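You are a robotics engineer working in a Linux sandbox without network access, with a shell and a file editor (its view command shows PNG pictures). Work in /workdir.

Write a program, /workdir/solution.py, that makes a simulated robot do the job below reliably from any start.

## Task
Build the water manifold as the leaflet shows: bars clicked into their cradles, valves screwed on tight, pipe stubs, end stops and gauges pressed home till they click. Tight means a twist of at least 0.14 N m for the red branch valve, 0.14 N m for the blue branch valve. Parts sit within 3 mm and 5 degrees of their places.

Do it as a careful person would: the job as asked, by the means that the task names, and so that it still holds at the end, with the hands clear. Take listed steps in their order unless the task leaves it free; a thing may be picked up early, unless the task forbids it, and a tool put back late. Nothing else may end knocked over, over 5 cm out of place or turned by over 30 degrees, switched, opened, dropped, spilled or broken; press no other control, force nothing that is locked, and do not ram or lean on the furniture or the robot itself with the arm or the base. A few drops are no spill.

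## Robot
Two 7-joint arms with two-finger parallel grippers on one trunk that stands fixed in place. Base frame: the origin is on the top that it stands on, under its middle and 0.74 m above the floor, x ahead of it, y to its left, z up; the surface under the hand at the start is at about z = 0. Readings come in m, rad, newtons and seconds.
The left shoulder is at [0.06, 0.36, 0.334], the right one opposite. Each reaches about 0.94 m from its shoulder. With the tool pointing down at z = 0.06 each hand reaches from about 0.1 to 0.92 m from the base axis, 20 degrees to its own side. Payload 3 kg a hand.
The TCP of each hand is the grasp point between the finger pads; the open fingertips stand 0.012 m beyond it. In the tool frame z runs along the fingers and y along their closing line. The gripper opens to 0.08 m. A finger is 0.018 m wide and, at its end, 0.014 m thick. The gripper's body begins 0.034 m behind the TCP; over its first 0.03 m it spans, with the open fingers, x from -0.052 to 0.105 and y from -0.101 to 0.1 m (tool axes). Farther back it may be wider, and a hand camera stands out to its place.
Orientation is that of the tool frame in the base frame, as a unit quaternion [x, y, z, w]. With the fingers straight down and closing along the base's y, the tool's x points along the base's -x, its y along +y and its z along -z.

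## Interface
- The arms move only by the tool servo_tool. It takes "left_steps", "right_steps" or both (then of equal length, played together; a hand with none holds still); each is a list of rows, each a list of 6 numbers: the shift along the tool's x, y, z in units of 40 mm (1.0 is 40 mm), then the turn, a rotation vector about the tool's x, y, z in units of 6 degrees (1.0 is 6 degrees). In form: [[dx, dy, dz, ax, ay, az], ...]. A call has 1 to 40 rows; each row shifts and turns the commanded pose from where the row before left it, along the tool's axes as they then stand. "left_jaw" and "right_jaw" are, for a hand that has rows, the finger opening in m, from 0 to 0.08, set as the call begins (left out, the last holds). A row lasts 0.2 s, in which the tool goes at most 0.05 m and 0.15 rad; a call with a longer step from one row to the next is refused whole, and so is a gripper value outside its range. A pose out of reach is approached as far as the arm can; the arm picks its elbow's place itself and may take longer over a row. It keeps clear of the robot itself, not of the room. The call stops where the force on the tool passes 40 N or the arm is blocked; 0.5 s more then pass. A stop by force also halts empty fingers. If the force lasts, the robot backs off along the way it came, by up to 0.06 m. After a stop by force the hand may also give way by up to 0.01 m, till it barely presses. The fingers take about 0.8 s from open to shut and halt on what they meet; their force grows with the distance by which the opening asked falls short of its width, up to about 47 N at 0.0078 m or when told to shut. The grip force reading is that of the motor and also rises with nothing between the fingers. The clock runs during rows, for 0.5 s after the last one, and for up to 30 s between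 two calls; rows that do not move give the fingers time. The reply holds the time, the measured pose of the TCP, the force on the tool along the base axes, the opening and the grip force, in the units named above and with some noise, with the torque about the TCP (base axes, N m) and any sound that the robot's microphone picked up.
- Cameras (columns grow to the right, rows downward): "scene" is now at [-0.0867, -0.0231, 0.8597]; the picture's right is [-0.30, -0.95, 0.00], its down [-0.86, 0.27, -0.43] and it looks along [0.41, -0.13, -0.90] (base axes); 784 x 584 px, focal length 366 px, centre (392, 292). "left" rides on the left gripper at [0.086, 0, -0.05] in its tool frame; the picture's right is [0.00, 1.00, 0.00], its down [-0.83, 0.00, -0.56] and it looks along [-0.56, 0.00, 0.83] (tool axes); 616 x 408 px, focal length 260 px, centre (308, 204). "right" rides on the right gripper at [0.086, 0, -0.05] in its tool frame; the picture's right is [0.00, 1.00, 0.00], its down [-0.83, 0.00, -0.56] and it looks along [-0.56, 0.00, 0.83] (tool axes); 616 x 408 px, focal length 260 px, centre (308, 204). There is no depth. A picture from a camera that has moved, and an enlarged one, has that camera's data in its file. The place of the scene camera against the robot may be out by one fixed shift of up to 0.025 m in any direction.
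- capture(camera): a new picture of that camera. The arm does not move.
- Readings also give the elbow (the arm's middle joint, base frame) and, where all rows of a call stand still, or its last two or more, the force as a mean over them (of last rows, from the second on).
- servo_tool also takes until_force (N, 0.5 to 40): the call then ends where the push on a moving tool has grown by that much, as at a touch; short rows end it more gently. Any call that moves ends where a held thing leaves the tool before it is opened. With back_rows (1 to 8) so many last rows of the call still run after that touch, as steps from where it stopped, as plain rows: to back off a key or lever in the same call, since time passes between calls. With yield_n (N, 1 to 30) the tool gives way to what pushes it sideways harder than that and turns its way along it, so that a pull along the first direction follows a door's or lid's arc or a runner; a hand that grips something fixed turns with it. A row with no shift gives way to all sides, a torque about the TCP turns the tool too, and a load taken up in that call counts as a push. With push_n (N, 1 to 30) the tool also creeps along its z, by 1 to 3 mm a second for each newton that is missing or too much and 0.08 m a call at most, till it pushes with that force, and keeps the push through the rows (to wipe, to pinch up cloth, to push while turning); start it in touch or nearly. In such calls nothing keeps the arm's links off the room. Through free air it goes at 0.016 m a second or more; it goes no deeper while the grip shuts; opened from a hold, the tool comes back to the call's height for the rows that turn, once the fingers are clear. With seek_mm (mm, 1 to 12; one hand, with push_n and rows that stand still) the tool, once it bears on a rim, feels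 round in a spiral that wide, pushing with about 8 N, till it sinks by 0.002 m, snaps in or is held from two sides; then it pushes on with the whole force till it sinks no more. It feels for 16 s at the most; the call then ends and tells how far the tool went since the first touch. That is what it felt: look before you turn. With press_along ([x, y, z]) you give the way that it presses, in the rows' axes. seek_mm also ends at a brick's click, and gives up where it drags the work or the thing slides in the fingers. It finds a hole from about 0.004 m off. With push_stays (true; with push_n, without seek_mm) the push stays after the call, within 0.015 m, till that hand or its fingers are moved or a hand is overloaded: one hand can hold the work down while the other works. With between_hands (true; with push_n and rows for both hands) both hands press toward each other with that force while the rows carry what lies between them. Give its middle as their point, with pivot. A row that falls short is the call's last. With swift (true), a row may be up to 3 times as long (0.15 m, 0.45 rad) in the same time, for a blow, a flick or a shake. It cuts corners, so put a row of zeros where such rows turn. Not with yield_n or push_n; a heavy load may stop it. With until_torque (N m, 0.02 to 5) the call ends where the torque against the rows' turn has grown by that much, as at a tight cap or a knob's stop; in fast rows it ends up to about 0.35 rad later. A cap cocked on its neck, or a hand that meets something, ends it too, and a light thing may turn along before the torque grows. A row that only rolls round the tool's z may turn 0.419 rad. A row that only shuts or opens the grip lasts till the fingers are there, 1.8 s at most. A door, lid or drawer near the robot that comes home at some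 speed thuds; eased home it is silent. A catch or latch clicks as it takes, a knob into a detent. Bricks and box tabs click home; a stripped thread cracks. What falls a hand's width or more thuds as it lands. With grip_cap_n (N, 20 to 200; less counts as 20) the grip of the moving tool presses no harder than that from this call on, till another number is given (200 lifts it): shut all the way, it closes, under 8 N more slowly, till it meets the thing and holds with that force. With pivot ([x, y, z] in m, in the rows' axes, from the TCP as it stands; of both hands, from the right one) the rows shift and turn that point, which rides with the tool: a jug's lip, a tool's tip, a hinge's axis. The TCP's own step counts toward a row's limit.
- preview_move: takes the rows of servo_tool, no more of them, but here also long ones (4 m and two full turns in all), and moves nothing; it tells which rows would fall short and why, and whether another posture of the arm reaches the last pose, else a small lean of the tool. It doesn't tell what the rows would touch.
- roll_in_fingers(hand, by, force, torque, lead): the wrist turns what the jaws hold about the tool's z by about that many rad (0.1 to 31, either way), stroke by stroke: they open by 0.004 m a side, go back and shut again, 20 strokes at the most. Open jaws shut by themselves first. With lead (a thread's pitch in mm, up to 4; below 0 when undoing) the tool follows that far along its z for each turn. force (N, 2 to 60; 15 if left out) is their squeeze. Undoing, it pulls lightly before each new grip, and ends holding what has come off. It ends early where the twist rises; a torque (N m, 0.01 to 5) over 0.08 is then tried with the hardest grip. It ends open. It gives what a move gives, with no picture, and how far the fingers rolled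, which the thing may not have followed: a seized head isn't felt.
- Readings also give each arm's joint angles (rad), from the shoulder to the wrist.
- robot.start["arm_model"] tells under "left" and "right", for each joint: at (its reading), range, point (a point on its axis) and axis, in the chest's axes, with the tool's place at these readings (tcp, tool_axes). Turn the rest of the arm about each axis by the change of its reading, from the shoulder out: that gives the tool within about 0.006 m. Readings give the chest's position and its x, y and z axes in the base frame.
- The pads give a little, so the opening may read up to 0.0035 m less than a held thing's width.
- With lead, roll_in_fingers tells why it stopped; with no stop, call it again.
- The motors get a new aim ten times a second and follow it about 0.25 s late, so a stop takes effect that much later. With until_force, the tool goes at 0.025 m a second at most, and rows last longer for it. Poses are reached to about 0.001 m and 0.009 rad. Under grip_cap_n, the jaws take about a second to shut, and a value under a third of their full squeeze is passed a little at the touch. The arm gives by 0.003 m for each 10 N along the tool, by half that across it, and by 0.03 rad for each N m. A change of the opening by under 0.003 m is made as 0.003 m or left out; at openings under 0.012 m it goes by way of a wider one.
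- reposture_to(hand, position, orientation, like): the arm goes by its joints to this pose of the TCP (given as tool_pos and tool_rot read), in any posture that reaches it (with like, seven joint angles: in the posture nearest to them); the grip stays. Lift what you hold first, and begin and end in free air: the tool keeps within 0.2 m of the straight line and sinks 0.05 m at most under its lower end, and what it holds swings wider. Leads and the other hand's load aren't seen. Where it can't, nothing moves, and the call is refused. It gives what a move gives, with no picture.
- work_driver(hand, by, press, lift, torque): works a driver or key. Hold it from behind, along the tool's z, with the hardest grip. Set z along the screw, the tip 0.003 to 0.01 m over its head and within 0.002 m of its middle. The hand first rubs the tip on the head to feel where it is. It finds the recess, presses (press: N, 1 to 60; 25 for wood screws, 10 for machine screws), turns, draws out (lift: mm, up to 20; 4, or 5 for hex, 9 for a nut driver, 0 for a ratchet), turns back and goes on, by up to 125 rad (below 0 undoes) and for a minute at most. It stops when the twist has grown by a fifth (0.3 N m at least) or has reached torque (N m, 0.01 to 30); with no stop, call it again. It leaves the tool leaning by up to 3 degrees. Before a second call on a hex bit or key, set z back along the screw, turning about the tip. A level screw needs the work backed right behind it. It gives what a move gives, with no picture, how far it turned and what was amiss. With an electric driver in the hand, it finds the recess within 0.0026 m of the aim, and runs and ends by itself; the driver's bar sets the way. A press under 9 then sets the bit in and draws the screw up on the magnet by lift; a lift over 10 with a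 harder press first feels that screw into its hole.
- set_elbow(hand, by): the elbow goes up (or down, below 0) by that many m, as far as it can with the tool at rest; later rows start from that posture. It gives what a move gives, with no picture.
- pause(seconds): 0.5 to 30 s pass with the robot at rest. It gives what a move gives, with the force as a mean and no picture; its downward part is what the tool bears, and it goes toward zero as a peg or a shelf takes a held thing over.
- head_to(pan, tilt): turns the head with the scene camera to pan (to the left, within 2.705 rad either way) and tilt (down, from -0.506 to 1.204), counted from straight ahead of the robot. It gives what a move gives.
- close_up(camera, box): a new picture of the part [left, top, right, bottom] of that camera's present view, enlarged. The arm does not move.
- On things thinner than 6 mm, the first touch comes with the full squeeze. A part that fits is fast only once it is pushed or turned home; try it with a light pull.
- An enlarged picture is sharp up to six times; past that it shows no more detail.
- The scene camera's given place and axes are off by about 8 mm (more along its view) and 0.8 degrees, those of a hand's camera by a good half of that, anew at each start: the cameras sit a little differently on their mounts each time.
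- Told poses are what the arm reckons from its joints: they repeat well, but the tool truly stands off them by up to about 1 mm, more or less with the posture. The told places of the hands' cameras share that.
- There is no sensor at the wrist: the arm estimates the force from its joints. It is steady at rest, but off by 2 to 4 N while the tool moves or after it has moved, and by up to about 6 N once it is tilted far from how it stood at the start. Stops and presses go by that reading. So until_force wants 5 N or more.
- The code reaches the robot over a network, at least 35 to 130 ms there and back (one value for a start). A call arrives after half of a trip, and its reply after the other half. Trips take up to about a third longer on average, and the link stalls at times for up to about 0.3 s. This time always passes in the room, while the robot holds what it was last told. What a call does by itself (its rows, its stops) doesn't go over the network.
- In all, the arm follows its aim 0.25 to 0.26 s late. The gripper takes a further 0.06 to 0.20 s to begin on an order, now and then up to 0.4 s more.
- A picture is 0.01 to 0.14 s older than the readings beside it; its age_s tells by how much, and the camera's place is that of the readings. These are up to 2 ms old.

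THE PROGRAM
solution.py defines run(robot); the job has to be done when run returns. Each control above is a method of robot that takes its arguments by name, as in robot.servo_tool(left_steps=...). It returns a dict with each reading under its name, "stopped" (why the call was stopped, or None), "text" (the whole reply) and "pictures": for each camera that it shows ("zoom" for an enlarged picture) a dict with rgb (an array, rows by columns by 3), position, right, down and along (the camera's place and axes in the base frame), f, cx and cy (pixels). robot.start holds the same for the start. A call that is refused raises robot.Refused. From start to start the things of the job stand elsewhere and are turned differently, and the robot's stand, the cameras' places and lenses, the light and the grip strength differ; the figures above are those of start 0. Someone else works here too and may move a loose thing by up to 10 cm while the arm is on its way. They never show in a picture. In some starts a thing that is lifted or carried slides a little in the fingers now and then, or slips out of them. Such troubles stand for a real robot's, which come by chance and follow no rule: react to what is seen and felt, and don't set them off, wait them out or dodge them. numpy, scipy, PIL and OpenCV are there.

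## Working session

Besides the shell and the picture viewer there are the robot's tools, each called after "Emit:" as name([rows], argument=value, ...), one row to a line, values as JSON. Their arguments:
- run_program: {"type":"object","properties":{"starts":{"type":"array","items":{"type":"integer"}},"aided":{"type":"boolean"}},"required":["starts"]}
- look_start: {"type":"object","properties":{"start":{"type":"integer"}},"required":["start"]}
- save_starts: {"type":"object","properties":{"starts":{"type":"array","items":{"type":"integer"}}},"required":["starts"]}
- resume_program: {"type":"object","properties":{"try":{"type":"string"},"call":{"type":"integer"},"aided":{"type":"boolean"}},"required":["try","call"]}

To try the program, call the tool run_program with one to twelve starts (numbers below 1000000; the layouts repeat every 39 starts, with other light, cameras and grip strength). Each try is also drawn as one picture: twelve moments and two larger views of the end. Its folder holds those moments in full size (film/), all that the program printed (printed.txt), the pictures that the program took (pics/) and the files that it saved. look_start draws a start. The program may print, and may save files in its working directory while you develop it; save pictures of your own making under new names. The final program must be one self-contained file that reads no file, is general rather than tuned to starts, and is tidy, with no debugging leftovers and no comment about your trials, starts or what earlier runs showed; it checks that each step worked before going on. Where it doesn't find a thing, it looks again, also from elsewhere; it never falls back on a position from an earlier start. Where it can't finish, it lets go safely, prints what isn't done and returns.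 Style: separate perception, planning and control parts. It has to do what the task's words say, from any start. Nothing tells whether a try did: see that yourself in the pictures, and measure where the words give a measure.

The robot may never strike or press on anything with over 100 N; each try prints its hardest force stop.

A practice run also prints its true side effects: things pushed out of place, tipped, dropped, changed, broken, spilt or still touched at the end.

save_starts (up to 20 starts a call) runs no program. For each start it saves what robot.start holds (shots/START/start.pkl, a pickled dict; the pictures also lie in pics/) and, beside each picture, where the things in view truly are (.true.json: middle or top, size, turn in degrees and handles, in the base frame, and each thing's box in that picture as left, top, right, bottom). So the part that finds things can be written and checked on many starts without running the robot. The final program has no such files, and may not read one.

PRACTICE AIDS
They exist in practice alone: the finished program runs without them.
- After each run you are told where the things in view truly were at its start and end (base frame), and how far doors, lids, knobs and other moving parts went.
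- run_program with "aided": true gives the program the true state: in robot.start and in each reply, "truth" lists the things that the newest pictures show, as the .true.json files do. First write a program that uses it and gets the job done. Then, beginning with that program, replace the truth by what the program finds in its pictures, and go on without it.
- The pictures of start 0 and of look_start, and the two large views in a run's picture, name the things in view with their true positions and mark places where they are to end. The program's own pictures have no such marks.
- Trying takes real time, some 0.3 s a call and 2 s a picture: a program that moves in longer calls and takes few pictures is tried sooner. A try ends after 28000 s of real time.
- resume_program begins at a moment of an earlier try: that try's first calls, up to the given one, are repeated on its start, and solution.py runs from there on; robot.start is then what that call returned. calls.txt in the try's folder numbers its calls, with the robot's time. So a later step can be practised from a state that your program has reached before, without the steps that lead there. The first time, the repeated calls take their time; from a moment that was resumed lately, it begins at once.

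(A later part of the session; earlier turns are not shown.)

```bash
cd /workdir && cat src/48_plan.py
```

```text
# ======================================================================================
# Planning: the leaflet's steps, and the moves that take a part to its place
# ======================================================================================

# How far each part's lower end lies under the rim of what it goes on, when it is home.
DEPTHS = {"bar": 15.5 * MM, "valve": STUD_TOP - BAR_TOP, "short stub": 20 * MM, "long stub": 20 * MM,
          "end stop": 19.5 * MM, "gauge": 19.5 * MM}
PICK_LIFT = 0.07
# Where a bar may be pressed, the best first: on a stud or between two.
BAR_SPOTS = [(x * MM, y * MM, BAR_TOP if x % 80 else STUD_TOP) for x, y in
             ((0, 0), (40, 8), (40, -8), (-40, 8), (-40, -8), (80, 0), (-80, 0))]


@dataclass(eq=False)
class Place:
    """Where a part belongs, on which other place, and how far that step has got."""
    part: Thing
    base: object = None  # the place under it; a bar has none
    clicks: int = 0  # the count of clicks at which the part is home
    turns: float = 0.0  # how far it has been screwed
    tight: bool = False
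    done: bool = False

    @property
    def bar(self):
        return self.base.bar if self.base else self.part

    @property
    def goals(self):
        """The poses that are as good as the part's own."""
        turns = {"bar": (0, np.pi), "valve": (0,)}.get(self.part.kind, ALL_ROUND)
        return self.part.pose @ spin(EZ, np.array(turns))


def leaflet_steps(board):
    """The places in the leaflet's order; the long stubs go at opposite ends of the two rows."""
    places = []

    def add(kind, colour, pose, base):
        places.append(Place(Thing(kind, colour, pose), base))
        return places[-1]
    for colour, x in reversed(ROWS.items()):
        bar = add("bar", colour, board.pose @ shift(x, 0, CRADLE_FLOOR) @ spin(EZ, np.pi / 2), None)
        for k in (-1, 0, 1):
            valve = add("valve", colour, bar.part.pose @ shift(k * STUD_PITCH, 0, BAR_TOP) @ spin(EZ, np.pi / 2), bar)
            kind = "long stub" if k == (1 if colour == RED else -1) else "short stub"
            stub = add(kind, colour, valve.part.pose @ shift(z=VALVE_TOP - DEPTHS[kind]), valve)
            cap = ("gauge", WHITE) if kind == "long stub" else ("end stop", BRASS)
            add(*cap, stub.part.pose @ shift(z=LENGTHS[kind] - DEPTHS[cap[0]]), stub)
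    return sorted(places, key=lambda p: list(DEPTHS).index(p.part.kind))


@dataclass
class Move:
    """One hand takes a thing and leaves it in a new pose; `way` is "mount", "carry" or "slide"."""
    thing: Thing
    grasp: Grasp
    pick: Station
    drop: Station
    way: str

    def __post_init__(self):
        self.hand = self.pick.hand
        self.target = self.drop.tool @ self.grasp.hold
        self.cost = self.grasp.cost + self.pick.cost + self.drop.cost


def unreadiness(pose):
    """How many quarter turns it takes to stand a thing up."""
    return int(pose[2, 2] < 0.8) + int(pose[2, 2] < -0.8)


def difference(thing, a, b):
    """How unlike two poses of a thing are; 1 stands for about 8 cm or 80 degrees."""
    angle = np.arccos(np.clip(a[:3, 2] @ b[:3, 2], -1, 1)) if thing.kind in ROUND else gap(a, b)[1]
    return 12 * np.linalg.norm(carry(a, thing.shape.middle) - carry(b, thing.shape.middle)) + 0.7 * angle


def varied(moves, count=3):
    """The best few of some moves that differ in where or how they leave a thing, and don't leave it as it is."""
    found = []
    for move in sorted(moves, key=lambda m: m.cost):
        if len(found) < count and difference(move.thing, move.target, move.thing.pose) > 0.5 and all(
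                difference(move.thing, move.target, m.target) > 1 for m in found):
            found.append(move)
    return found


def rested(thing, grasp, righted):
    """The tool pose that sets a thing down on the origin, turned toward upright or as it was; None if none does."""
    thing = Thing(thing.kind, thing.colour, grasp.tool @ grasp.hold)
    if not righted:
        turn = turn_onto(thing.pose[:3, :3] @ at_rest(thing.kind, thing.pose, 0)[2, :3], EZ)
    elif thing.axis[2] < -0.8:
        turn = spin(grasp.tool[:3, 1], np.copysign(80 * DEG, -grasp.tool[2, 0]))
    else:
        turn = turn_onto(thing.axis, EZ)
    closing = (turn @ grasp.tool)[:3, 1]
    if abs(closing[2]) > 0.1:
        if righted:
            return None
        turn = turn_onto(closing, closing * (1 - EZ)) @ turn  # the thing rolls into its rest by itself
    turn = spin(EZ, -heading((turn @ grasp.tool)[:3, 1])) @ turn
    tool, bottom = turn @ grasp.tool, carry(turn, thing.points)[:, 2].min()
    fall = max(bottom + TIP_GAP - carry(tool, Load(grasp.opening).shape.corners)[:, 2].min(), 0)
    stands = thing.kind != "end stop" and not unreadiness(turn @ thing.pose)
    if fall > (1 if stands else 6) * MM or lean_of(tool) > 70 * DEG:
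        return None
    return shift(*-carry(turn, thing.middle)[:2], fall - bottom) @ tool


class Workspace:
    """What one hand can do with one thing among the others."""

    def __init__(self, planner, hand, thing, others, cramped=False):
        self.planner, self.hand, self.thing, self.others, self.cramped = planner, hand, thing, others, cramped
        self.room = planner.room(hand, others)

    def picks(self):
        """The grasps that the hand can get to, with their stations, the best first."""
        room, found = self.planner.room(self.hand, self.others + [self.thing]), []
        ways = sorted(grasps(self.thing, self.cramped), key=lambda g: g.width)
        for opening, group in itertools.groupby(ways, lambda g: g.opening):
            group = list(group)
            found += zip(group, self.planner.stations(room, [g.tool for g in group], opening, PICK_LIFT))
        return sorted((p for p in found if p[1]), key=lambda p: p[0].cost + p[1].cost)

    def moves(self, options, lift, way):
        """Moves for a list of options, each a grasp, its station, the tool pose to end in, and a cost."""
        found = []
        for opening in {option[0].opening for option in options}:
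            group = [option for option in options if option[0].opening == opening]
            drops = self.planner.stations(self.room, [option[2] for option in group], opening, lift)
            for (grasp, pick, _, cost), drop in zip(group, drops):
                if drop:
                    drop.cost += cost
                    found.append(Move(self.thing, grasp, pick, drop, way))
        return found

    def mountings(self, place, most_lean):
        picks = [(grasp, pick) for grasp, pick in self.picks if grasp.lifts]
        if self.thing.kind in ROUND:  # of the grasps that hold it alike, the best will do
            holds = [tuple(grasp.hold[:3, 2:].round(3).ravel()) for grasp, _ in picks]
            picks = [picks[k] for k, hold in enumerate(holds) if holds.index(hold) == k]
        options = [(grasp, pick, tool, 5 * lean_of(tool)) for grasp, pick in picks
                   for tool in place.goals @ inverse(grasp.hold) if lean_of(tool) < most_lean and abs(tool[2, 1]) < 0.1]
        batches = (self.moves(options[k:k + 72], DEPTHS[self.thing.kind] + 0.03, "mount") for k in range(0, 288, 72))
        return sorted(next(filter(None, batches), []), key=lambda m: m.cost)[:2]

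    def spots(self, fitters, count=8):
        """Open places in easy reach of this arm and of one that goes on from there, with their costs."""
        def stretch(arm):
            return ((np.linalg.norm(grid - arm.foot[:2], axis=1) - 0.45) / 0.2) ** 2
        scene = self.planner.scene
        grid = np.stack(np.meshgrid(*(np.arange(a, b, 0.02) for a, b in zip(*scene.bench))), -1).reshape(-1, 2)
        grid = grid[within(grid, scene.bench, 0.09) & (grid[:, 0] > 0.17)]
        free = KDTree(self.room.points[:, :2]).query(grid)[0]
        cost = 4 * np.exp(-(free - 0.04) / 0.04) + np.linalg.norm(grid - self.thing.middle[:2], axis=1)
        from_ends = np.abs(grid[:, 1:] - scene.bench[:, 1]).min(1)  # of the bench, where a thing could roll off
        cost += 2 * np.exp(-(from_ends - 0.09) / 0.07)
        cost += stretch(self.room.arm) + np.min([stretch(arm) for arm in fitters or [self.room.arm]], axis=0)
        cost[free < 0.04] = np.inf
        found = []
        while len(found) < count and np.isfinite(cost.min()):
            found.append((np.r_[grid[cost.argmin()], 0], cost.min()))
            cost[np.linalg.norm(grid - found[-1][0][:2], axis=1) < 0.09] = np.inf
        if self.thing.kind == "bar" and fitters:
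            found += [(carry(scene.board.pose, (0, y, BOARD_TOP)), 2.0) for y in (0, 0.04, -0.04)]
        return found

    def set_downs(self, righted, fitters):
        rests = [(grasp, pick, rested(self.thing, grasp, righted)) for grasp, pick in self.picks if grasp.lifts]
        rests = [(*r, 15 * max(lean_of(r[2]) - 56 * DEG, 0)) for r in rests if r[2] is not None]
        options, spots = [], self.spots(fitters) if rests else []
        for grasp, pick, rest, steep in sorted(rests, key=lambda r: r[0].cost + r[1].cost + r[3])[:4]:
            points = Load(grasp.opening, self.thing, grasp.hold).points
            for (spot, cost), yaw in itertools.product(spots, ALL_ROUND[::2]):
                tool = shift(*spot) @ spin(EZ, yaw) @ rest
                placed = carry(tool, points)
                free = self.room.nearest(placed[placed[:, 2] > spot[2] * 2.2], 0.06).min()
                if free > 0.012 and within(placed, self.room.bench, 0.04).all():
                    options.append((grasp, pick, tool, steep + cost + 2 * np.exp(-(free - 0.012) / 0.015)))
        return varied(self.moves(options, 0.05, "carry"))

    def slides(self):
        """Moves that pull the thing along the bench into the open."""
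        options, arm = [], self.room.arm
        for grasp, pick in self.picks[:2]:
            load = Load(grasp.width, self.thing, grasp.hold)
            steps = np.array([(d * flat(a), turn) for d in (0.05, 0.1, 0.16) for a in ALL_ROUND[::2]
                              for turn in (0, 0.5, -0.5)], dtype=object)
            offsets, turns = np.stack(steps[:, 0]), steps[:, 1].astype(float)
            q, ok = np.tile(pick.low, (len(steps), 1)), np.ones(len(steps), bool)
            least = min(self.room.nearest(self.thing.points).min() - 1 * MM, 6 * MM)
            for share in np.linspace(0, 1, 13)[1:]:
                tools = frame(p=share * offsets) @ spin(EZ, share * turns, grasp.tool[:3, 3]) @ grasp.tool
                q, reached = arm.follow(q, tools)
                points = carry(tools, load.points)
                free = self.room.nearest(points).min(1)
                ok &= reached & (arm.margin(q) > 0.02) & (self.room.link_clearance(q, load) > 0) & (free > least)
                ok &= (self.room.hand_clearance(tools, load)[0] > 2 * MM) & within(points, self.room.bench, 0.02).all(1)
            options += [(grasp, pick, tool, 4 * np.exp(-room / 0.015)) for tool, room in zip(tools[ok], free[ok])]
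        return varied(self.moves(options, 0.05, "slide"), 4)

    def passable(self, move):
        """Whether the thing can be taken from the one station to the other."""
        load = Load(move.grasp.width, move.thing, move.grasp.hold)
        return move.way == "slide" or Router(self.room, load, move.pick.posture, move.drop.posture).route() is not None


class Planner:
    """Chooses the next move from what is known of the room."""

    def __init__(self, arms, scene, posture_of):
        self.arms, self.scene, self.posture_of = arms, scene, posture_of
        self.shunned = []  # stations that did not work out

    def room(self, hand, things):
        return Room(self.arms[hand], things, self.arms[other(hand)].balls(PARKS), self.scene.bench)

    def stations(self, room, tools, opening, lift):
        """Stations for some tool poses; those near ones that did not work out cost more, and in the end drop out."""
        def marked(station):
            gaps = [gap(station.tool, bad.tool) for bad in self.shunned if bad.hand == station.hand]
            failures = sum(distance < 0.03 and angle < 0.5 for distance, angle in gaps)
            return replace(station, cost=station.cost + 3 * failures) if failures < 4 else None
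        found = stations(room, np.array(tools).reshape(-1, 4, 4), Load(opening), lift, self.posture_of(room.arm.hand))
        return [station and marked(station) for station in found]

    def over(self, point, others, opening, tilt=np.eye(4), lift=0.05):
        """For each hand, its stations all round a point: straight down at it, or tilted from there."""
        tools = frame(pointing_down(ALL_ROUND), point) @ tilt
        return {hand: list(filter(None, self.stations(self.room(hand, others), tools, opening, lift)))
                for hand in HANDS}

    def pressing_station(self, part):
        """A station where the tips of the shut fingers bear on a mounted part; None if there is none."""
        spots, best = BAR_SPOTS if part.kind == "bar" else [part.shape.corners[:, 2].max() * EZ], None
        for spot, lean in itertools.product(spots, np.array([0, 20, 40, 50]) * DEG):
            extra = 50 * abs(spot[0]) + 3 * lean
            if best is None or extra < best.cost:
                on_tips = spin(EY, lean) @ shift(9 * MM * (lean > 0), 0, -12 * MM)
                found = self.over(carry(part.pose, spot), without(self.scene.things, part), 0.0, on_tips)
                best = cheapest([best] + [replace(s, cost=s.cost + extra) for s in itertools.chain(*found.values())])
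        return best

    def free_roll(self, station, opening):
        """How far a hand can roll back and on at a station, by its last joint alone."""
        room, load = self.room(station.hand, self.scene.things), Load(opening)
        arm, rolls = room.arm, np.arange(-60, 61) * 5 * DEG
        q = station.low + np.outer(rolls, np.eye(7)[6] * (arm.axes[6] @ arm.tool[:3, 2]))
        clear = (q[:, 6] > arm.low[6] + 0.15) & (q[:, 6] < arm.high[6] - 0.15)
        clear[clear] = room.link_clearance(q[clear], load) > 0
        clear[clear] = np.isfinite(crowding(room, station.tool @ spin(EZ, rolls[clear]), load, station.lift))
        back, on = (np.argmin(np.r_[side, False]) for side in (clear[59::-1], clear[61:]))
        return rolls[60 - back], rolls[60 + on]

    def turning_station(self, point, opening):
        """A station over a point where a hand has room to roll, with that room; None if there is none."""
        for lift in (0.05, 0.025):
            found = self.over(point, self.scene.things, opening, lift=lift).values()
            handiest = [station for own in found for station in sorted(own, key=lambda s: s.cost)[:9:2]]
            options = [(station, *self.free_roll(station, opening)) for station in handiest]
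            options = [(station, back, on) for station, back, on in options if on - back > 79 * DEG]
            if options:
                return min(options, key=lambda o: o[0].cost + 10 / (o[2] - o[1]))
        return None

    def fitters(self, place, others):
        """The arms that can work at a place."""
        point = carry(place.part.pose, TOP_GRIPS[place.part.kind][0] * EZ)
        found = [self.over(point, others, 0.04, spin(EY, lean * DEG)) for lean in (0, 30)]
        return [self.arms[hand] for hand in HANDS if max(len(f[hand]) for f in found) > 3]

    def plan(self, thing, place, others, spare, patience=None, cramped=False):
        """The first move of a thing's way to its place, with up to `spare` moves that only shift it.

        Without a place, the thing is just put out of the way.
        """
        spaces = {hand: Workspace(self, hand, thing, others, cramped) for hand in HANDS}
        patience = patience or itertools.repeat(True, 24)

        def leads_on(move, left):
            floor = max(carry(move.target, thing.shape.corners)[:, 2].min(), 0)
            moved = Thing(thing.kind, thing.colour, at_rest(thing.kind, move.target, floor))
            return next(patience, False) and self.plan(moved, place, others, left, patience)

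        def first(moves_of, left=None):
            for move in sorted((m for space in spaces.values() for m in moves_of(space)), key=lambda m: m.cost):
                if spaces[move.hand].passable(move) and (left is None or not place or leads_on(move, left)):
                    return move
            return None
        heavy = thing.kind in ("bar", "valve")
        move = place and first(lambda space: space.mountings(place, (31 if heavy else 63) * DEG))
        if move or (standing(thing) and not spare):
            return move
        fitters = self.fitters(place, others) if place else []
        if not standing(thing) and thing.kind not in LENGTHS:
            move = first(lambda space: space.set_downs(True, fitters), spare)
        if not move and place and thing.kind == "bar":
            move = first(lambda space: space.mountings(place, 63 * DEG))
        if not move and spare:
            move = first(lambda space: space.set_downs(False, fitters), spare - 1) or first(Workspace.slides, spare - 1)
        return move

    def parts_for(self, place):
        """The loose parts that fit a place: first any that lie on the board, then the handiest."""
        def order(part):
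            return not self.scene.on_board(part), unreadiness(part.pose), np.linalg.norm(part.middle - wanted.middle)
        wanted = place.part
        return sorted((t for t in self.scene.loose if (t.kind, t.colour) == (wanted.kind, wanted.colour)), key=order)

    def next_move(self, place):
        """A move for the handiest part of the right kind, else one that clears a neighbour away."""
        parts = self.parts_for(place)

        def space(thing):
            gaps = [np.linalg.norm(thing.middle - part.middle) - part.shape.radius for part in parts]
            return min(gaps, default=np.inf) - thing.shape.radius
        neighbours = [t for t in self.scene.loose if t.kind != "rack" and t not in parts and space(t) < 0.06]
        neighbours.sort(key=lambda t: (t.racked, space(t)))
        strays = list(filter(self.scene.on_board, parts))
        tries = [(t, place, spare) for group in (strays, parts[len(strays):]) for spare in (0, 1, 2) for t in group]
        return self.first_of(tries + [(t, None, 1) for t in parts + neighbours])

    def first_of(self, tries):
        """The first move that any of some tries (thing, place, spare moves) leads to; cramped grasps come last."""
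        moves = (self.plan(thing, place, without(self.scene.things, thing), spare, cramped=cramped)
                 for cramped in (False, True) for thing, place, spare in tries)
        return next(filter(None, moves), None)

    def hemmed_in(self, places):
        """The loose parts by the board that the manifold will keep the hands from, once it has grown."""
        board, order = self.scene.board, list(DEPTHS)
        for thing in [t for t in self.scene.loose if t.kind in ("valve", "end stop", "gauge")]:
            if board.shape.distance(carry(inverse(board.pose), thing.points)).min() < 0.09:
                kinds = order[:order.index(thing.kind) + 1]
                built = self.scene.fixed + [p.part for p in places if p.part.kind in kinds]
                if not any(g.cost + s.cost < 8 for hand in HANDS for g, s in Workspace(self, hand, thing, built).picks):
                    yield thing
```

```bash
cd /workdir && cat src/*.py > solution.py && python3 -c "
import importlib.util,sys
s=importlib.util.spec_from_file_location('solution','solution.py');m=importlib.util.module_from_spec(s);s.loader.exec_module(m);print('ok',m.run)" && python3 -m pyflakes solution.py 2>&1 | head -3; grep -n "open(\|pickle\|print(" solution.py; md5sum solution.py; rm -rf /tmp/src_046; cp -r src /tmp/src_046; ls runs | sed 's/.*_start//' | sort -n | uniq | tr '\n' ' '; df -h /workdir | tail -1
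```

```text
ok <function run at 0x7fe15b7ac0e0>
python3.13: No module named pyflakes
2948:        print("Not done: " + ", ".join(undone) if undone or not self.places else "The manifold is built.")
2956:        print(f"The work had to stop: {trouble}")
a16be525c8000ecebb6e35e156d21af9  solution.py
0 1 2 3 4 5 6 7 8 9 10 11 12 13 14 15 16 17 18 19 20 21 22 23 24 25 26 27 28 29 30 31 32 33 34 35 36 37 38 39 40 41 42 43 44 45 46 47 48 49 50 51 52 53 54 55 56 57 58 59 60 61 62 63 64 65 66 67 68 69 70 71 72 73 74 75 76 77 78 82 86 88 91 /dev/vda        252G  3.5G   78G   5% /
```

Emit:
run_program(starts=[100,101,102,103,104,105,106,107,108,109,110,111])

```text
start 100: the program ran to its end; ended at 2618 s after 1924 calls; force stops 0; side effects: none; picture: runs/047_start100/film.png
truly, at the start (base frame, m): hot manifold bar middle [0.171, -0.053, 0.02], turned -93.0 degrees; red branch valve middle [0.254, -0.01, 0.014], turned -148.0 degrees; long red pipe stub middle [0.419, 0.117, 0.055], turned -88.0 degrees; pressure gauge middle [0.442, -0.207, 0.02], turned -110.0 degrees; red branch valve middle [0.256, 0.078, 0.029], turned -87.0 degrees; short red pipe stub middle [0.422, 0.057, 0.04], turned -88.0 degrees; end stop middle [0.497, 0.046, 0.013], turned -71.0 degrees; red branch valve middle [0.556, 0.129, 0.014], turned -9.0 degrees; short red pipe stub middle [0.424, -0.003, 0.04], turned -88.0 degrees; end stop middle [0.586, 0.037, 0.013], turned -106.0 degrees; short blue pipe stub middle [0.371, -0.53, 0.04], turned -83.0 degrees; end stop middle [0.444, -0.553, 0.013], turned 51.0 degrees; blue branch valve middle [0.248, -0.616, 0.014], turned 33.0 degrees; short blue pipe stub middle [0.378, -0.59, 0.04], turned -83.0 degrees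; end stop middle [0.453, -0.613, 0.013], turned -91.0 degrees; blue branch valve middle [0.356, -0.73, 0.014], turned 35.0 degrees
truly, at the end (base frame, m): hot manifold bar middle [0.268, -0.25, 0.04], turned 90.0 degrees; red branch valve middle [0.264, -0.25, 0.077], turned -89.0 degrees; long red pipe stub middle [0.268, -0.17, 0.136], turned -138.0 degrees; pressure gauge middle [0.362, -0.33, 0.186], turned -65.0 degrees; red branch valve middle [0.264, -0.33, 0.077], turned -90.0 degrees; short red pipe stub middle [0.268, -0.25, 0.121], turned -167.0 degrees; end stop middle [0.362, -0.17, 0.149], turned -86.0 degrees; red branch valve middle [0.264, -0.17, 0.077], turned -89.0 degrees; short red pipe stub middle [0.268, -0.33, 0.121], turned 163.0 degrees; end stop middle [0.268, -0.25, 0.149], turned 134.0 degrees; cold manifold bar middle [0.362, -0.25, 0.04], turned -90.0 degrees; blue branch valve middle [0.358, -0.33, 0.077], turned -90.0 degrees; short blue pipe stub middle [0.362, -0.25, 0.121], turned -86.0 degrees; end stop middle [0.362, -0.25, 0.149], turned 50.0 degrees; blue branch valve middle [0.358, -0.25, 0.077], turned -90.0 degrees; short blue pipe stub middle [0.362, -0.17, 0.121], turned 24.0 degrees
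The manifold is built.

start 101: the program ran to its end; ended at 3092 s after 2342 calls; force stops 12, the hardest at 45 N; side effects: none; picture: runs/047_start101/film.png
truly, at the start (base frame, m): hot manifold bar middle [0.16, 0.166, 0.02], turned -91.0 degrees; red branch valve middle [0.484, 0.002, 0.014], turned -162.0 degrees; long red pipe stub middle [0.402, 0.243, 0.055], turned -92.0 degrees; pressure gauge middle [0.385, 0.053, 0.02], turned 15.0 degrees; red branch valve middle [0.222, 0.121, 0.029], turned -115.0 degrees; short red pipe stub middle [0.401, 0.183, 0.04], turned -92.0 degrees; end stop middle [0.461, 0.132, 0.013], turned -68.0 degrees; red branch valve middle [0.301, 0.199, 0.014], turned -163.0 degrees; short red pipe stub middle [0.399, 0.124, 0.04], turned -92.0 degrees; end stop middle [0.577, 0.131, 0.013], turned -124.0 degrees; cold manifold bar middle [0.113, -0.555, 0.014], turned 166.0 degrees; blue branch valve middle [0.196, -0.198, 0.014], turned 174.0 degrees; short blue pipe stub middle [0.388, -0.374, 0.04], turned -91.0 degrees; end stop middle [0.468, -0.401, 0.013], turned -77.0 degrees; blue branch valve middle [0.296, -0.426, 0.029], turned -84.0 degrees; short blue pipe stub middle [0.387, -0.434, 0.04], turned -91.0 degrees
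truly, at the end (base frame, m): hot manifold bar middle [0.268, -0.15, 0.04], turned -90.0 degrees; red branch valve middle [0.264, -0.07, 0.077], turned -90.0 degrees; long red pipe stub middle [0.268, -0.07, 0.136], turned -60.0 degrees; pressure gauge middle [0.362, -0.23, 0.186], turned 29.0 degrees; red branch valve middle [0.264, -0.23, 0.077], turned -90.0 degrees; end stop middle [0.362, -0.07, 0.149], turned -98.0 degrees; red branch valve middle [0.264, -0.15, 0.077], turned -90.0 degrees; short red pipe stub middle [0.268, -0.23, 0.121], turned -148.0 degrees; end stop middle [0.268, -0.15, 0.149], turned -154.0 degrees; cold manifold bar middle [0.362, -0.15, 0.04], turned -90.0 degrees; blue branch valve middle [0.358, -0.15, 0.077], turned -90.0 degrees; short blue pipe stub middle [0.362, -0.07, 0.121], turned -123.0 degrees; end stop middle [0.362, -0.15, 0.149], turned -166.0 degrees; blue branch valve middle [0.358, -0.23, 0.077], turned -90.0 degrees; short blue pipe stub middle [0.362, -0.15, 0.121], turned -59.0 degrees; end stop middle [0.268, -0.23, 0.149], turned -85.0 degrees
Not done: a part that sprang out is not clicked in again

start 102: the program ran to its end; ended at 2716 s after 1990 calls; force stops 0; side effects: none; picture: runs/047_start102/film.png
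truly, at the start (base frame, m): hot manifold bar middle [0.146, 0.008, 0.02], turned -123.0 degrees; red branch valve middle [0.168, -0.208, 0.014], turned 105.0 degrees; long red pipe stub middle [0.286, 0.112, 0.055], turned -101.0 degrees; pressure gauge middle [0.386, 0.018, 0.02], turned -168.0 degrees; red branch valve middle [0.624, -0.012, 0.014], turned 67.0 degrees; short red pipe stub middle [0.275, 0.053, 0.04], turned -101.0 degrees; end stop middle [0.464, 0.027, 0.013], turned -59.0 degrees; red branch valve middle [0.211, 0.213, 0.014], turned 3.0 degrees; short red pipe stub middle [0.264, -0.005, 0.04], turned -101.0 degrees; end stop middle [0.341, 0.204, 0.013], turned -125.0 degrees; blue branch valve middle [0.417, -0.41, 0.014], turned -76.0 degrees; short blue pipe stub middle [0.398, -0.502, 0.04], turned -79.0 degrees; end stop middle [0.483, -0.4, 0.013], turned -109.0 degrees; blue branch valve middle [0.29, -0.706, 0.014], turned -2.0 degrees; short blue pipe stub middle [0.409, -0.561, 0.04], turned -79.0 degrees; end stop middle [0.485, -0.497, 0.013], turned -91.0 degrees
truly, at the end (base frame, m): hot manifold bar middle [0.268, -0.25, 0.04], turned -90.0 degrees; red branch valve middle [0.264, -0.33, 0.077], turned -90.0 degrees; long red pipe stub middle [0.268, -0.17, 0.136], turned -138.0 degrees; pressure gauge middle [0.362, -0.33, 0.186], turned 148.0 degrees; red branch valve middle [0.264, -0.25, 0.077], turned -89.0 degrees; short red pipe stub middle [0.268, -0.25, 0.121], turned -116.0 degrees; end stop middle [0.362, -0.17, 0.149], turned -74.0 degrees; red branch valve middle [0.264, -0.17, 0.077], turned -90.0 degrees; short red pipe stub middle [0.268, -0.33, 0.121], turned -169.0 degrees; end stop middle [0.268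, -0.25, 0.149], turned 145.0 degrees; cold manifold bar middle [0.362, -0.25, 0.04], turned -90.0 degrees; blue branch valve middle [0.358, -0.25, 0.077], turned -90.0 degrees; short blue pipe stub middle [0.362, -0.25, 0.121], turned -78.0 degrees; end stop middle [0.362, -0.25, 0.149], turned -64.0 degrees; blue branch valve middle [0.358, -0.33, 0.077], turned -89.0 degrees; short blue pipe stub middle [0.362, -0.17, 0.121], turned 4.0 degrees
The manifold is built.

start 103: the program ran to its end; ended at 2582 s after 1936 calls; force stops 0; side effects: none; picture: runs/047_start103/film.png
truly, at the start (base frame, m): hot manifold bar middle [0.12, 0.015, 0.02], turned -100.0 degrees; red branch valve middle [0.498, -0.041, 0.014], turned 76.0 degrees; long red pipe stub middle [0.419, 0.156, 0.055], turned -103.0 degrees; pressure gauge middle [0.285, -0.018, 0.02], turned 96.0 degrees; red branch valve middle [0.315, 0.062, 0.029], turned -65.0 degrees; short red pipe stub middle [0.405, 0.097, 0.04], turned -103.0 degrees; end stop middle [0.565, 0.063, 0.013], turned -106.0 degrees; red branch valve middle [0.298, 0.196, 0.014], turned -41.0 degrees; short red pipe stub middle [0.391, 0.039, 0.04], turned -103.0 degrees; end stop middle [0.512, 0.026, 0.013], turned -86.0 degrees; blue branch valve middle [0.479, -0.314, 0.014], turned -17.0 degrees; short blue pipe stub middle [0.414, -0.525, 0.04], turned -89.0 degrees; end stop middle [0.492, -0.532, 0.013], turned -66.0 degrees; blue branch valve middle [0.298, -0.63, 0.014], turned 132.0 degrees; short blue pipe stub middle [0.415, -0.585, 0.04], turned -89.0 degrees; end stop middle [0.554, -0.562, 0.013], turned -79.0 degrees
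truly, at the end (base frame, m): hot manifold bar middle [0.268, -0.25, 0.04], turned 90.0 degrees; red branch valve middle [0.264, -0.25, 0.077], turned -90.0 degrees; long red pipe stub middle [0.268, -0.17, 0.136], turned -152.0 degrees; pressure gauge middle [0.362, -0.33, 0.186], turned 96.0 degrees; red branch valve middle [0.264, -0.33, 0.077], turned -91.0 degrees; short red pipe stub middle [0.268, -0.25, 0.121], turned -149.0 degrees; end stop middle [0.268, -0.25, 0.149], turned 134.0 degrees; red branch valve middle [0.264, -0.17, 0.077], turned -90.0 degrees; short red pipe stub middle [0.268, -0.33, 0.121], turned 133.0 degrees; end stop middle [0.362, -0.17, 0.149], turned -116.0 degrees; cold manifold bar middle [0.362, -0.25, 0.04], turned -90.0 degrees; blue branch valve middle [0.358, -0.17, 0.077], turned -90.0 degrees; short blue pipe stub middle [0.362, -0.25, 0.121], turned -89.0 degrees; end stop middle [0.362, -0.25, 0.149], turned -97.0 degrees; blue branch valve middle [0.358, -0.33, 0.077], turned -90.0 degrees; short blue pipe stub middle [0.362, -0.17, 0.121], turned -31.0 degrees
The manifold is built.

start 104: the program ran to its end; ended at 2653 s after 2040 calls; force stops 0; side effects: none; picture: runs/047_start104/film.png
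truly, at the start (base frame, m): hot manifold bar middle [0.085, 0.047, 0.02], turned -86.0 degrees; red branch valve middle [0.306, -0.027, 0.014], turned -14.0 degrees; long red pipe stub middle [0.301, 0.202, 0.055], turned -115.0 degrees; pressure gauge middle [0.407, -0.086, 0.02], turned 1.0 degrees; red branch valve middle [0.208, -0.014, 0.029], turned -80.0 degrees; short red pipe stub middle [0.275, 0.148, 0.04], turned -115.0 degrees; end stop middle [0.366, 0.043, 0.013], turned -107.0 degrees; red branch valve middle [0.537, 0.151, 0.014], turned 40.0 degrees; short red pipe stub middle [0.25, 0.094, 0.04], turned -115.0 degrees; end stop middle [0.453, 0.103, 0.013], turned -129.0 degrees; blue branch valve middle [0.418, -0.221, 0.014], turned -67.0 degrees; short blue pipe stub middle [0.331, -0.467, 0.04], turned -101.0 degrees; end stop middle [0.32, -0.394, 0.013], turned -118.0 degrees; blue branch valve middle [0.345, -0.668, 0.014], turned -169.0 degrees; short blue pipe stub middle [0.32, -0.525, 0.04], turned -101.0 degrees; end stop middle [0.426, -0.421, 0.013], turned -63.0 degrees
truly, at the end (base frame, m): hot manifold bar middle [0.218, -0.2, 0.04], turned -90.0 degrees; red branch valve middle [0.214, -0.12, 0.077], turned -90.0 degrees; long red pipe stub middle [0.218, -0.12, 0.136], turned -58.0 degrees; pressure gauge middle [0.312, -0.28, 0.186], turned -58.0 degrees; red branch valve middle [0.214, -0.28, 0.077], turned -89.0 degrees; short red pipe stub middle [0.218, -0.2, 0.121], turned -140.0 degrees; end stop middle [0.312, -0.12, 0.149], turned -137.0 degrees; red branch valve middle [0.214, -0.2, 0.077], turned -89.0 degrees; short red pipe stub middle [0.218, -0.28, 0.121], turned -25.0 degrees; end stop middle [0.218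, -0.2, 0.149], turned 142.0 degrees; cold manifold bar middle [0.312, -0.2, 0.04], turned -90.0 degrees; blue branch valve middle [0.308, -0.28, 0.077], turned -90.0 degrees; short blue pipe stub middle [0.312, -0.2, 0.121], turned -53.0 degrees; end stop middle [0.312, -0.2, 0.149], turned -29.0 degrees; blue branch valve middle [0.308, -0.12, 0.077], turned -90.0 degrees; short blue pipe stub middle [0.312, -0.12, 0.121], turned -169.0 degrees
The manifold is built.

start 105: the program ran to its end; ended at 7542 s after 5791 calls; force stops 17, the hardest at 44 N; side effects: none; picture: runs/047_start105/film.png
truly, at the start (base frame, m): hot manifold bar middle [0.201, 0.079, 0.02], turned -73.0 degrees; red branch valve middle [0.169, -0.144, 0.014], turned -95.0 degrees; long red pipe stub middle [0.36, 0.084, 0.055], turned -62.0 degrees; pressure gauge middle [0.501, -0.201, 0.02], turned -43.0 degrees; red branch valve middle [0.292, 0.063, 0.029], turned -92.0 degrees; short red pipe stub middle [0.388, 0.031, 0.04], turned -62.0 degrees; end stop middle [0.539, 0.004, 0.013], turned -53.0 degrees; red branch valve middle [0.282, 0.183, 0.014], turned -93.0 degrees; short red pipe stub middle [0.416, -0.022, 0.04], turned -62.0 degrees; end stop middle [0.356, 0.161, 0.013], turned -100.0 degrees; blue branch valve middle [0.507, -0.41, 0.014], turned -31.0 degrees; short blue pipe stub middle [0.331, -0.468, 0.04], turned -81.0 degrees; end stop middle [0.507, -0.515, 0.013], turned -126.0 degrees; blue branch valve middle [0.467, -0.639, 0.014], turned -64.0 degrees; short blue pipe stub middle [0.34, -0.527, 0.04], turned -81.0 degrees; end stop middle [0.404, -0.61, 0.013], turned -93.0 degrees
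truly, at the end (base frame, m): hot manifold bar middle [0.268, -0.25, 0.04], turned -90.0 degrees; red branch valve middle [0.264, -0.17, 0.077], turned -91.0 degrees; long red pipe stub middle [0.268, -0.17, 0.136], turned -59.0 degrees; pressure gauge middle [0.362, -0.333, 0.188], turned -27.0 degrees; red branch valve middle [0.264, -0.33, 0.077], turned -89.0 degrees; short red pipe stub middle [0.268, -0.25, 0.121], turned -88.0 degrees; end stop middle [0.268, -0.25, 0.149], turned -173.0 degrees; red branch valve middle [0.264, -0.25, 0.077], turned -89.0 degrees; short red pipe stub middle [0.268, -0.33, 0.121], turned 160.0 degrees; end stop middle [0.356, 0.161, 0.013], turned -100.0 degrees; cold manifold bar middle [0.362, -0.245, 0.046], turned 90.0 degrees; blue branch valve middle [0.358, -0.327, 0.079], turned -90.0 degrees; short blue pipe stub middle [0.362, -0.25, 0.127], turned -18.0 degrees; end stop middle [0.362, -0.251, 0.155], turned 149.0 degrees; blue branch valve middle [0.358, -0.247, 0.083], turned -90.0 degrees; short blue pipe stub middle [0.337, -0.538, 0.04], turned -63.0 degrees
Not done: blue valve, blue short stub, end stop, a part that sprang out is not clicked in again

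start 106: the program ran to its end; ended at 3169 s after 2347 calls; force stops 1, the hardest at 40 N; side effects: none; picture: runs/047_start106/film.png
truly, at the start (base frame, m): hot manifold bar middle [0.205, 0.08, 0.02], turned -75.0 degrees; red branch valve middle [0.109, -0.118, 0.014], turned -159.0 degrees; long red pipe stub middle [0.411, 0.16, 0.055], turned -86.0 degrees; pressure gauge middle [0.513, -0.079, 0.02], turned -82.0 degrees; red branch valve middle [0.318, 0.078, 0.014], turned 18.0 degrees; short red pipe stub middle [0.414, 0.1, 0.04], turned -86.0 degrees; end stop middle [0.501, -0.014, 0.013], turned -77.0 degrees; red branch valve middle [0.341, 0.21, 0.014], turned 73.0 degrees; short red pipe stub middle [0.418, 0.04, 0.04], turned -86.0 degrees; end stop middle [0.496, 0.092, 0.013], turned -70.0 degrees; cold manifold bar middle [0.196, -0.525, 0.014], turned -170.0 degrees; blue branch valve middle [0.495, -0.339, 0.014], turned 0.0 degrees; short blue pipe stub middle [0.419, -0.522, 0.04], turned -91.0 degrees; end stop middle [0.413, -0.449, 0.013], turned -118.0 degrees; blue branch valve middle [0.559, -0.524, 0.014], turned 141.0 degrees; short blue pipe stub middle [0.418, -0.582, 0.04], turned -91.0 degrees
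truly, at the end (base frame, m): hot manifold bar middle [0.268, -0.25, 0.04], turned -90.0 degrees; red branch valve middle [0.264, -0.25, 0.077], turned -89.0 degrees; long red pipe stub middle [0.268, -0.17, 0.136], turned -138.0 degrees; pressure gauge middle [0.362, -0.33, 0.186], turned -96.0 degrees; red branch valve middle [0.264, -0.17, 0.077], turned -90.0 degrees; short red pipe stub middle [0.268, -0.25, 0.121], turned -146.0 degrees; end stop middle [0.362, -0.17, 0.149], turned -124.0 degrees; red branch valve middle [0.264, -0.33, 0.077], turned -90.0 degrees; short red pipe stub middle [0.268, -0.33, 0.121], turned -163.0 degrees; end stop middle [0.268, -0.25, 0.149], turned -101.0 degrees; cold manifold bar middle [0.362, -0.25, 0.04], turned -90.0 degrees; blue branch valve middle [0.358, -0.17, 0.077], turned -89.0 degrees; short blue pipe stub middle [0.362, -0.25, 0.121], turned -89.0 degrees; end stop middle [0.362, -0.25, 0.149], turned 47.0 degrees; blue branch valve middle [0.358, -0.33, 0.077], turned -90.0 degrees; short blue pipe stub middle [0.362, -0.17, 0.121], turned -45.0 degrees
The manifold is built.

start 107: the program ran to its end; ended at 2609 s after 1978 calls; force stops 0; side effects: none; picture: runs/047_start107/film.png
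truly, at the start (base frame, m): hot manifold bar middle [0.189, 0.064, 0.02], turned -109.0 degrees; red branch valve middle [0.481, -0.017, 0.014], turned -87.0 degrees; long red pipe stub middle [0.41, 0.11, 0.055], turned -87.0 degrees; pressure gauge middle [0.151, -0.216, 0.02], turned -50.0 degrees; red branch valve middle [0.329, -0.029, 0.014], turned -155.0 degrees; short red pipe stub middle [0.412, 0.05, 0.04], turned -87.0 degrees; end stop middle [0.487, 0.074, 0.013], turned -86.0 degrees; red branch valve middle [0.371, 0.231, 0.014], turned -149.0 degrees; short red pipe stub middle [0.415, -0.01, 0.04], turned -87.0 degrees; end stop middle [0.512, 0.119, 0.013], turned -69.0 degrees; blue branch valve middle [0.459, -0.27, 0.014], turned -100.0 degrees; short blue pipe stub middle [0.364, -0.466, 0.04], turned -112.0 degrees; end stop middle [0.439, -0.412, 0.013], turned -109.0 degrees; blue branch valve middle [0.33, -0.723, 0.014], turned -128.0 degrees; short blue pipe stub middle [0.341, -0.521, 0.04], turned -112.0 degrees; end stop middle [0.425, -0.593, 0.013], turned -97.0 degrees
truly, at the end (base frame, m): hot manifold bar middle [0.268, -0.25, 0.04], turned -90.0 degrees; red branch valve middle [0.264, -0.25, 0.077], turned -90.0 degrees; long red pipe stub middle [0.268, -0.17, 0.136], turned -138.0 degrees; pressure gauge middle [0.362, -0.33, 0.187], turned -80.0 degrees; red branch valve middle [0.264, -0.33, 0.077], turned -89.0 degrees; short red pipe stub middle [0.268, -0.25, 0.121], turned 117.0 degrees; end stop middle [0.362, -0.17, 0.149], turned -116.0 degrees; red branch valve middle [0.264, -0.17, 0.077], turned -90.0 degrees; short red pipe stub middle [0.268, -0.33, 0.121], turned 177.0 degrees; end stop middle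 [0.268, -0.25, 0.149], turned -140.0 degrees; cold manifold bar middle [0.362, -0.25, 0.04], turned -90.0 degrees; blue branch valve middle [0.358, -0.25, 0.077], turned -90.0 degrees; short blue pipe stub middle [0.362, -0.25, 0.121], turned -138.0 degrees; end stop middle [0.362, -0.25, 0.149], turned -153.0 degrees; blue branch valve middle [0.358, -0.33, 0.077], turned -90.0 degrees; short blue pipe stub middle [0.362, -0.17, 0.121], turned -41.0 degrees
The manifold is built.

start 108: the program ran to its end; ended at 3059 s after 2170 calls; force stops 1, the hardest at 40 N; side effects: none; picture: runs/047_start108/film.png
truly, at the start (base frame, m): hot manifold bar middle [0.122, 0.107, 0.02], turned -103.0 degrees; red branch valve middle [0.049, -0.095, 0.014], turned 10.0 degrees; long red pipe stub middle [0.276, 0.22, 0.055], turned -70.0 degrees; pressure gauge middle [0.384, -0.112, 0.02], turned -120.0 degrees; red branch valve middle [0.256, 0.013, 0.029], turned -60.0 degrees; short red pipe stub middle [0.297, 0.163, 0.04], turned -70.0 degrees; end stop middle [0.415, 0.107, 0.013], turned -109.0 degrees; red branch valve middle [0.525, 0.159, 0.014], turned -164.0 degrees; short red pipe stub middle [0.317, 0.107, 0.04], turned -70.0 degrees; end stop middle [0.536, 0.093, 0.013], turned -119.0 degrees; blue branch valve middle [0.117, -0.212, 0.014], turned 61.0 degrees; short blue pipe stub middle [0.276, -0.409, 0.04], turned -57.0 degrees; end stop middle [0.432, -0.446, 0.013], turned -80.0 degrees; blue branch valve middle [0.286, -0.685, 0.014], turned -16.0 degrees; short blue pipe stub middle [0.308, -0.46, 0.04], turned -57.0 degrees; end stop middle [0.34, -0.585, 0.013], turned -82.0 degrees
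truly, at the end (base frame, m): hot manifold bar middle [0.218, -0.2, 0.04], turned 90.0 degrees; red branch valve middle [0.214, -0.2, 0.077], turned -91.0 degrees; long red pipe stub middle [0.218, -0.12, 0.136], turned 2.0 degrees; pressure gauge middle [0.312, -0.28, 0.186], turned -106.0 degrees; red branch valve middle [0.214, -0.28, 0.077], turned -89.0 degrees; short red pipe stub middle [0.218, -0.2, 0.121], turned -140.0 degrees; end stop middle [0.218, -0.28, 0.149], turned -78.0 degrees; red branch valve middle [0.214, -0.12, 0.077], turned -91.0 degrees; short red pipe stub middle [0.218, -0.28, 0.121], turned 10.0 degrees; end stop middle [0.218, -0.2, 0.149], turned -179.0 degrees; cold manifold bar middle [0.312, -0.2, 0.04], turned 90.0 degrees; blue branch valve middle [0.121, -0.2, 0.014], turned 41.0 degrees; short blue pipe stub middle [0.312, -0.2, 0.121], turned 12.0 degrees; end stop middle [0.312, -0.2, 0.149], turned -69.0 degrees; blue branch valve middle [0.308, -0.2, 0.077], turned -90.0 degrees; short blue pipe stub middle [0.308, -0.46, 0.04], turned -57.0 degrees
Not done: blue valve, blue short stub, end stop

start 109: the program ran to its end; ended at 3856 s after 2968 calls; force stops 0; side effects: none; picture: runs/047_start109/film.png
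truly, at the start (base frame, m): hot manifold bar middle [0.093, 0.031, 0.02], turned -96.0 degrees; red branch valve middle [0.207, 0.007, 0.014], turned -19.0 degrees; long red pipe stub middle [0.343, 0.162, 0.055], turned -79.0 degrees; pressure gauge middle [0.409, -0.175, 0.02], turned 122.0 degrees; red branch valve middle [0.252, 0.084, 0.029], turned -100.0 degrees; short red pipe stub middle [0.355, 0.103, 0.04], turned -79.0 degrees; end stop middle [0.553, -0.005, 0.013], turned -98.0 degrees; red branch valve middle [0.344, 0.257, 0.014], turned -14.0 degrees; short red pipe stub middle [0.366, 0.044, 0.04], turned -79.0 degrees; end stop middle [0.484, 0.083, 0.013], turned -120.0 degrees; blue branch valve middle [0.405, -0.352, 0.014], turned 73.0 degrees; short blue pipe stub middle [0.337, -0.452, 0.04], turned -90.0 degrees; end stop middle [0.42, -0.428, 0.013], turned -117.0 degrees; blue branch valve middle [0.391, -0.652, 0.014], turned -98.0 degrees; short blue pipe stub middle [0.337, -0.512, 0.04], turned -90.0 degrees; end stop middle [0.402, -0.563, 0.013], turned -123.0 degrees
truly, at the end (base frame, m): hot manifold bar middle [0.218, -0.2, 0.04], turned -90.0 degrees; red branch valve middle [0.214, -0.12, 0.077], turned -90.0 degrees; long red pipe stub middle [0.218, -0.12, 0.136], turned -41.0 degrees; pressure gauge middle [0.312, -0.28, 0.186], turned 168.0 degrees; red branch valve middle [0.214, -0.28, 0.077], turned -90.0 degrees; short red pipe stub middle [0.218, -0.2, 0.121], turned -85.0 degrees; end stop middle [0.218, -0.2, 0.149], turned -143.0 degrees; red branch valve middle [0.214, -0.2, 0.077], turned -90.0 degrees; short red pipe stub middle [0.218, -0.28, 0.121], turned -62.0 degrees; end stop middle [0.312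, -0.12, 0.149], turned -136.0 degrees; cold manifold bar middle [0.312, -0.2, 0.04], turned -90.0 degrees; blue branch valve middle [0.308, -0.12, 0.077], turned -90.0 degrees; short blue pipe stub middle [0.312, -0.2, 0.121], turned -44.0 degrees; end stop middle [0.312, -0.2, 0.149], turned -72.0 degrees; blue branch valve middle [0.308, -0.28, 0.077], turned -90.0 degrees; short blue pipe stub middle [0.312, -0.12, 0.121], turned 29.0 degrees
The manifold is built.

start 110: the program ran to its end; ended at 2602 s after 1981 calls; force stops 0; side effects: none; picture: runs/047_start110/film.png
truly, at the start (base frame, m): hot manifold bar middle [0.179, 0.053, 0.02], turned -99.0 degrees; red branch valve middle [0.424, -0.127, 0.014], turned 130.0 degrees; long red pipe stub middle [0.4, 0.155, 0.055], turned -91.0 degrees; pressure gauge middle [0.515, -0.149, 0.02], turned -24.0 degrees; red branch valve middle [0.282, 0.074, 0.029], turned -62.0 degrees; short red pipe stub middle [0.4, 0.095, 0.04], turned -91.0 degrees; end stop middle [0.479, 0.094, 0.013], turned -70.0 degrees; red branch valve middle [0.276, 0.162, 0.014], turned -72.0 degrees; short red pipe stub middle [0.399, 0.035, 0.04], turned -91.0 degrees; end stop middle [0.518, 0.03, 0.013], turned -110.0 degrees; blue branch valve middle [0.467, -0.343, 0.014], turned -22.0 degrees; short blue pipe stub middle [0.397, -0.466, 0.04], turned -84.0 degrees; end stop middle [0.497, -0.477, 0.013], turned -20.0 degrees; blue branch valve middle [0.259, -0.48, 0.014], turned -125.0 degrees; short blue pipe stub middle [0.404, -0.525, 0.04], turned -84.0 degrees; end stop middle [0.493, -0.543, 0.013], turned -55.0 degrees
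truly, at the end (base frame, m): hot manifold bar middle [0.268, -0.25, 0.04], turned -90.0 degrees; red branch valve middle [0.264, -0.17, 0.077], turned -90.0 degrees; long red pipe stub middle [0.268, -0.17, 0.136], turned -75.0 degrees; pressure gauge middle [0.362, -0.33, 0.187], turned -175.0 degrees; red branch valve middle [0.264, -0.33, 0.077], turned -90.0 degrees; short red pipe stub middle [0.268, -0.25, 0.121], turned -108.0 degrees; end stop middle [0.268, -0.25, 0.149], turned -176.0 degrees; red branch valve middle [0.264, -0.25, 0.077], turned -89.0 degrees; short red pipe stub middle [0.268, -0.33, 0.121], turned 118.0 degrees; end stop middle [0.362, -0.17, 0.149], turned -140.0 degrees; cold manifold bar middle [0.362, -0.25, 0.04], turned -90.0 degrees; blue branch valve middle [0.358, -0.33, 0.077], turned -90.0 degrees; short blue pipe stub middle [0.362, -0.25, 0.121], turned -139.0 degrees; end stop middle [0.362, -0.25, 0.149], turned 54.0 degrees; blue branch valve middle [0.358, -0.25, 0.077], turned -90.0 degrees; short blue pipe stub middle [0.362, -0.17, 0.121], turned 9.0 degrees
The manifold is built.

start 111: the program ran to its end; ended at 5978 s after 4971 calls; force stops 2, the hardest at 40 N; side effects: none; picture: runs/047_start111/film.png
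truly, at the start (base frame, m): hot manifold bar middle [0.198, 0.145, 0.02], turned -90.0 degrees; red branch valve middle [0.077, -0.08, 0.014], turned 97.0 degrees; long red pipe stub middle [0.28, 0.278, 0.055], turned -68.0 degrees; pressure gauge middle [0.487, -0.081, 0.02], turned 10.0 degrees; red branch valve middle [0.283, 0.085, 0.014], turned -19.0 degrees; short red pipe stub middle [0.302, 0.223, 0.04], turned -68.0 degrees; end stop middle [0.534, 0.073, 0.013], turned -51.0 degrees; red branch valve middle [0.621, 0.24, 0.014], turned 136.0 degrees; short red pipe stub middle [0.324, 0.167, 0.04], turned -68.0 degrees; end stop middle [0.513, 0.136, 0.013], turned -76.0 degrees; blue branch valve middle [0.195, -0.261, 0.014], turned -127.0 degrees; short blue pipe stub middle [0.306, -0.396, 0.04], turned -88.0 degrees; end stop middle [0.375, -0.476, 0.013], turned -97.0 degrees; short blue pipe stub middle [0.308, -0.456, 0.04], turned -88.0 degrees; end stop middle [0.441, -0.514, 0.013], turned -54.0 degrees; long blue pipe stub middle [0.309, -0.516, 0.055], turned -88.0 degrees
truly, at the end (base frame, m): hot manifold bar middle [0.268, -0.15, 0.04], turned 90.0 degrees; red branch valve middle [0.264, -0.07, 0.077], turned -91.0 degrees; long red pipe stub middle [0.268, -0.07, 0.136], turned -168.0 degrees; pressure gauge middle [0.362, -0.23, 0.187], turned 70.0 degrees; red branch valve middle [0.264, -0.23, 0.077], turned -90.0 degrees; short red pipe stub middle [0.307, 0.187, 0.033], turned 13.0 degrees; end stop middle [0.362, -0.15, 0.149], turned -51.0 degrees; red branch valve middle [0.264, -0.15, 0.077], turned -91.0 degrees; end stop middle [0.362, -0.07, 0.149], turned -109.0 degrees; cold manifold bar middle [0.362, -0.15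, 0.04], turned -90.0 degrees; blue branch valve middle [0.358, -0.15, 0.077], turned -90.0 degrees; end stop middle [0.268, -0.23, 0.149], turned -64.0 degrees; blue branch valve middle [0.358, -0.23, 0.077], turned -90.0 degrees; end stop middle [0.441, -0.514, 0.013], turned -54.0 degrees; blue branch valve middle [0.358, -0.07, 0.077], turned -90.0 degrees; long blue pipe stub middle [0.362, -0.23, 0.136], turned -30.0 degrees
Not done: red short stub, end stop
```

```bash
cd /workdir; ls runs/047_start101; ls runs/047_start101/pics | wc -l; head -c 1500 runs/047_start101/calls.txt; echo; for s in 101 105 108 111; do echo == $s; grep -a -c . runs/047_start$s/calls.txt; grep -a -n -i "pop\|thud\|stop" runs/047_start$s/calls.txt | cut -c1-200 | head -8; done
```

```text
calls.txt
film
film.png
pics
printed.txt
solution.py
540
1 1.3 s reposture_to
2 3.6 s reposture_to
3 5.4 s reposture_to
4 6.5 s pause
5 6.6 s close_up
6 6.6 s close_up
7 6.7 s close_up
8 6.8 s close_up
9 9.2 s reposture_to
10 10.2 s pause
11 10.3 s close_up
12 10.4 s close_up
13 10.4 s close_up
14 10.5 s close_up
15 12.4 s reposture_to
16 13.5 s pause
17 13.6 s close_up
18 13.6 s close_up
19 13.7 s close_up
20 13.8 s close_up
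21 15.4 s reposture_to
22 16.5 s pause
23 16.6 s close_up
24 16.6 s close_up
25 16.7 s close_up
26 16.8 s close_up
27 19.0 s reposture_to
28 20.0 s pause
29 20.1 s close_up
30 20.2 s close_up
31 20.2 s close_up
32 20.3 s close_up
33 22.3 s reposture_to
34 24.2 s reposture_to
35 25.2 s pause
36 25.3 s capture
37 31.4 s reposture_to
38 32.5 s pause
39 32.5 s capture
40 34.5 s reposture_to
41 35.5 s pause
42 35.6 s capture
43 38.5 s reposture_to
44 39.5 s pause
45 39.6 s capture
46 43.9 s reposture_to
47 45.7 s reposture_to
48 48.3 s reposture_to
49 49.9 s reposture_to
50 51.5 s reposture_to
51 52.6 s pause
52 52.7 s close_up
53 52.7 s close_up
54 52.8 s close_up
55 52.9 s close_up
56 54.9 s reposture_to
57 55.9 s pause
58 56.0 s close_up
59 56.0 s close_up
60 56.1 s close_up
61 56.2 s close_up
62 58.3 s reposture_to
63 59.4 s pause
64 59.5 s close_up
65 59.5 s close_up
66 59.6 s close_up
67 59.7 s close_up
68 61.9 s reposture_to
69 62.9 s pause
70 63.0 s close_up
71 63.1 s close_up
72 63.1 s close_up
73 63.2 s close_up
74 65.1 s reposture_to
75 66.2 s pause
76 66.2 s close_up
77 66.3 s close_up
78 66.4 s close_u
== 101
2339
== 105
5786
== 108
2169
== 111
4971
```

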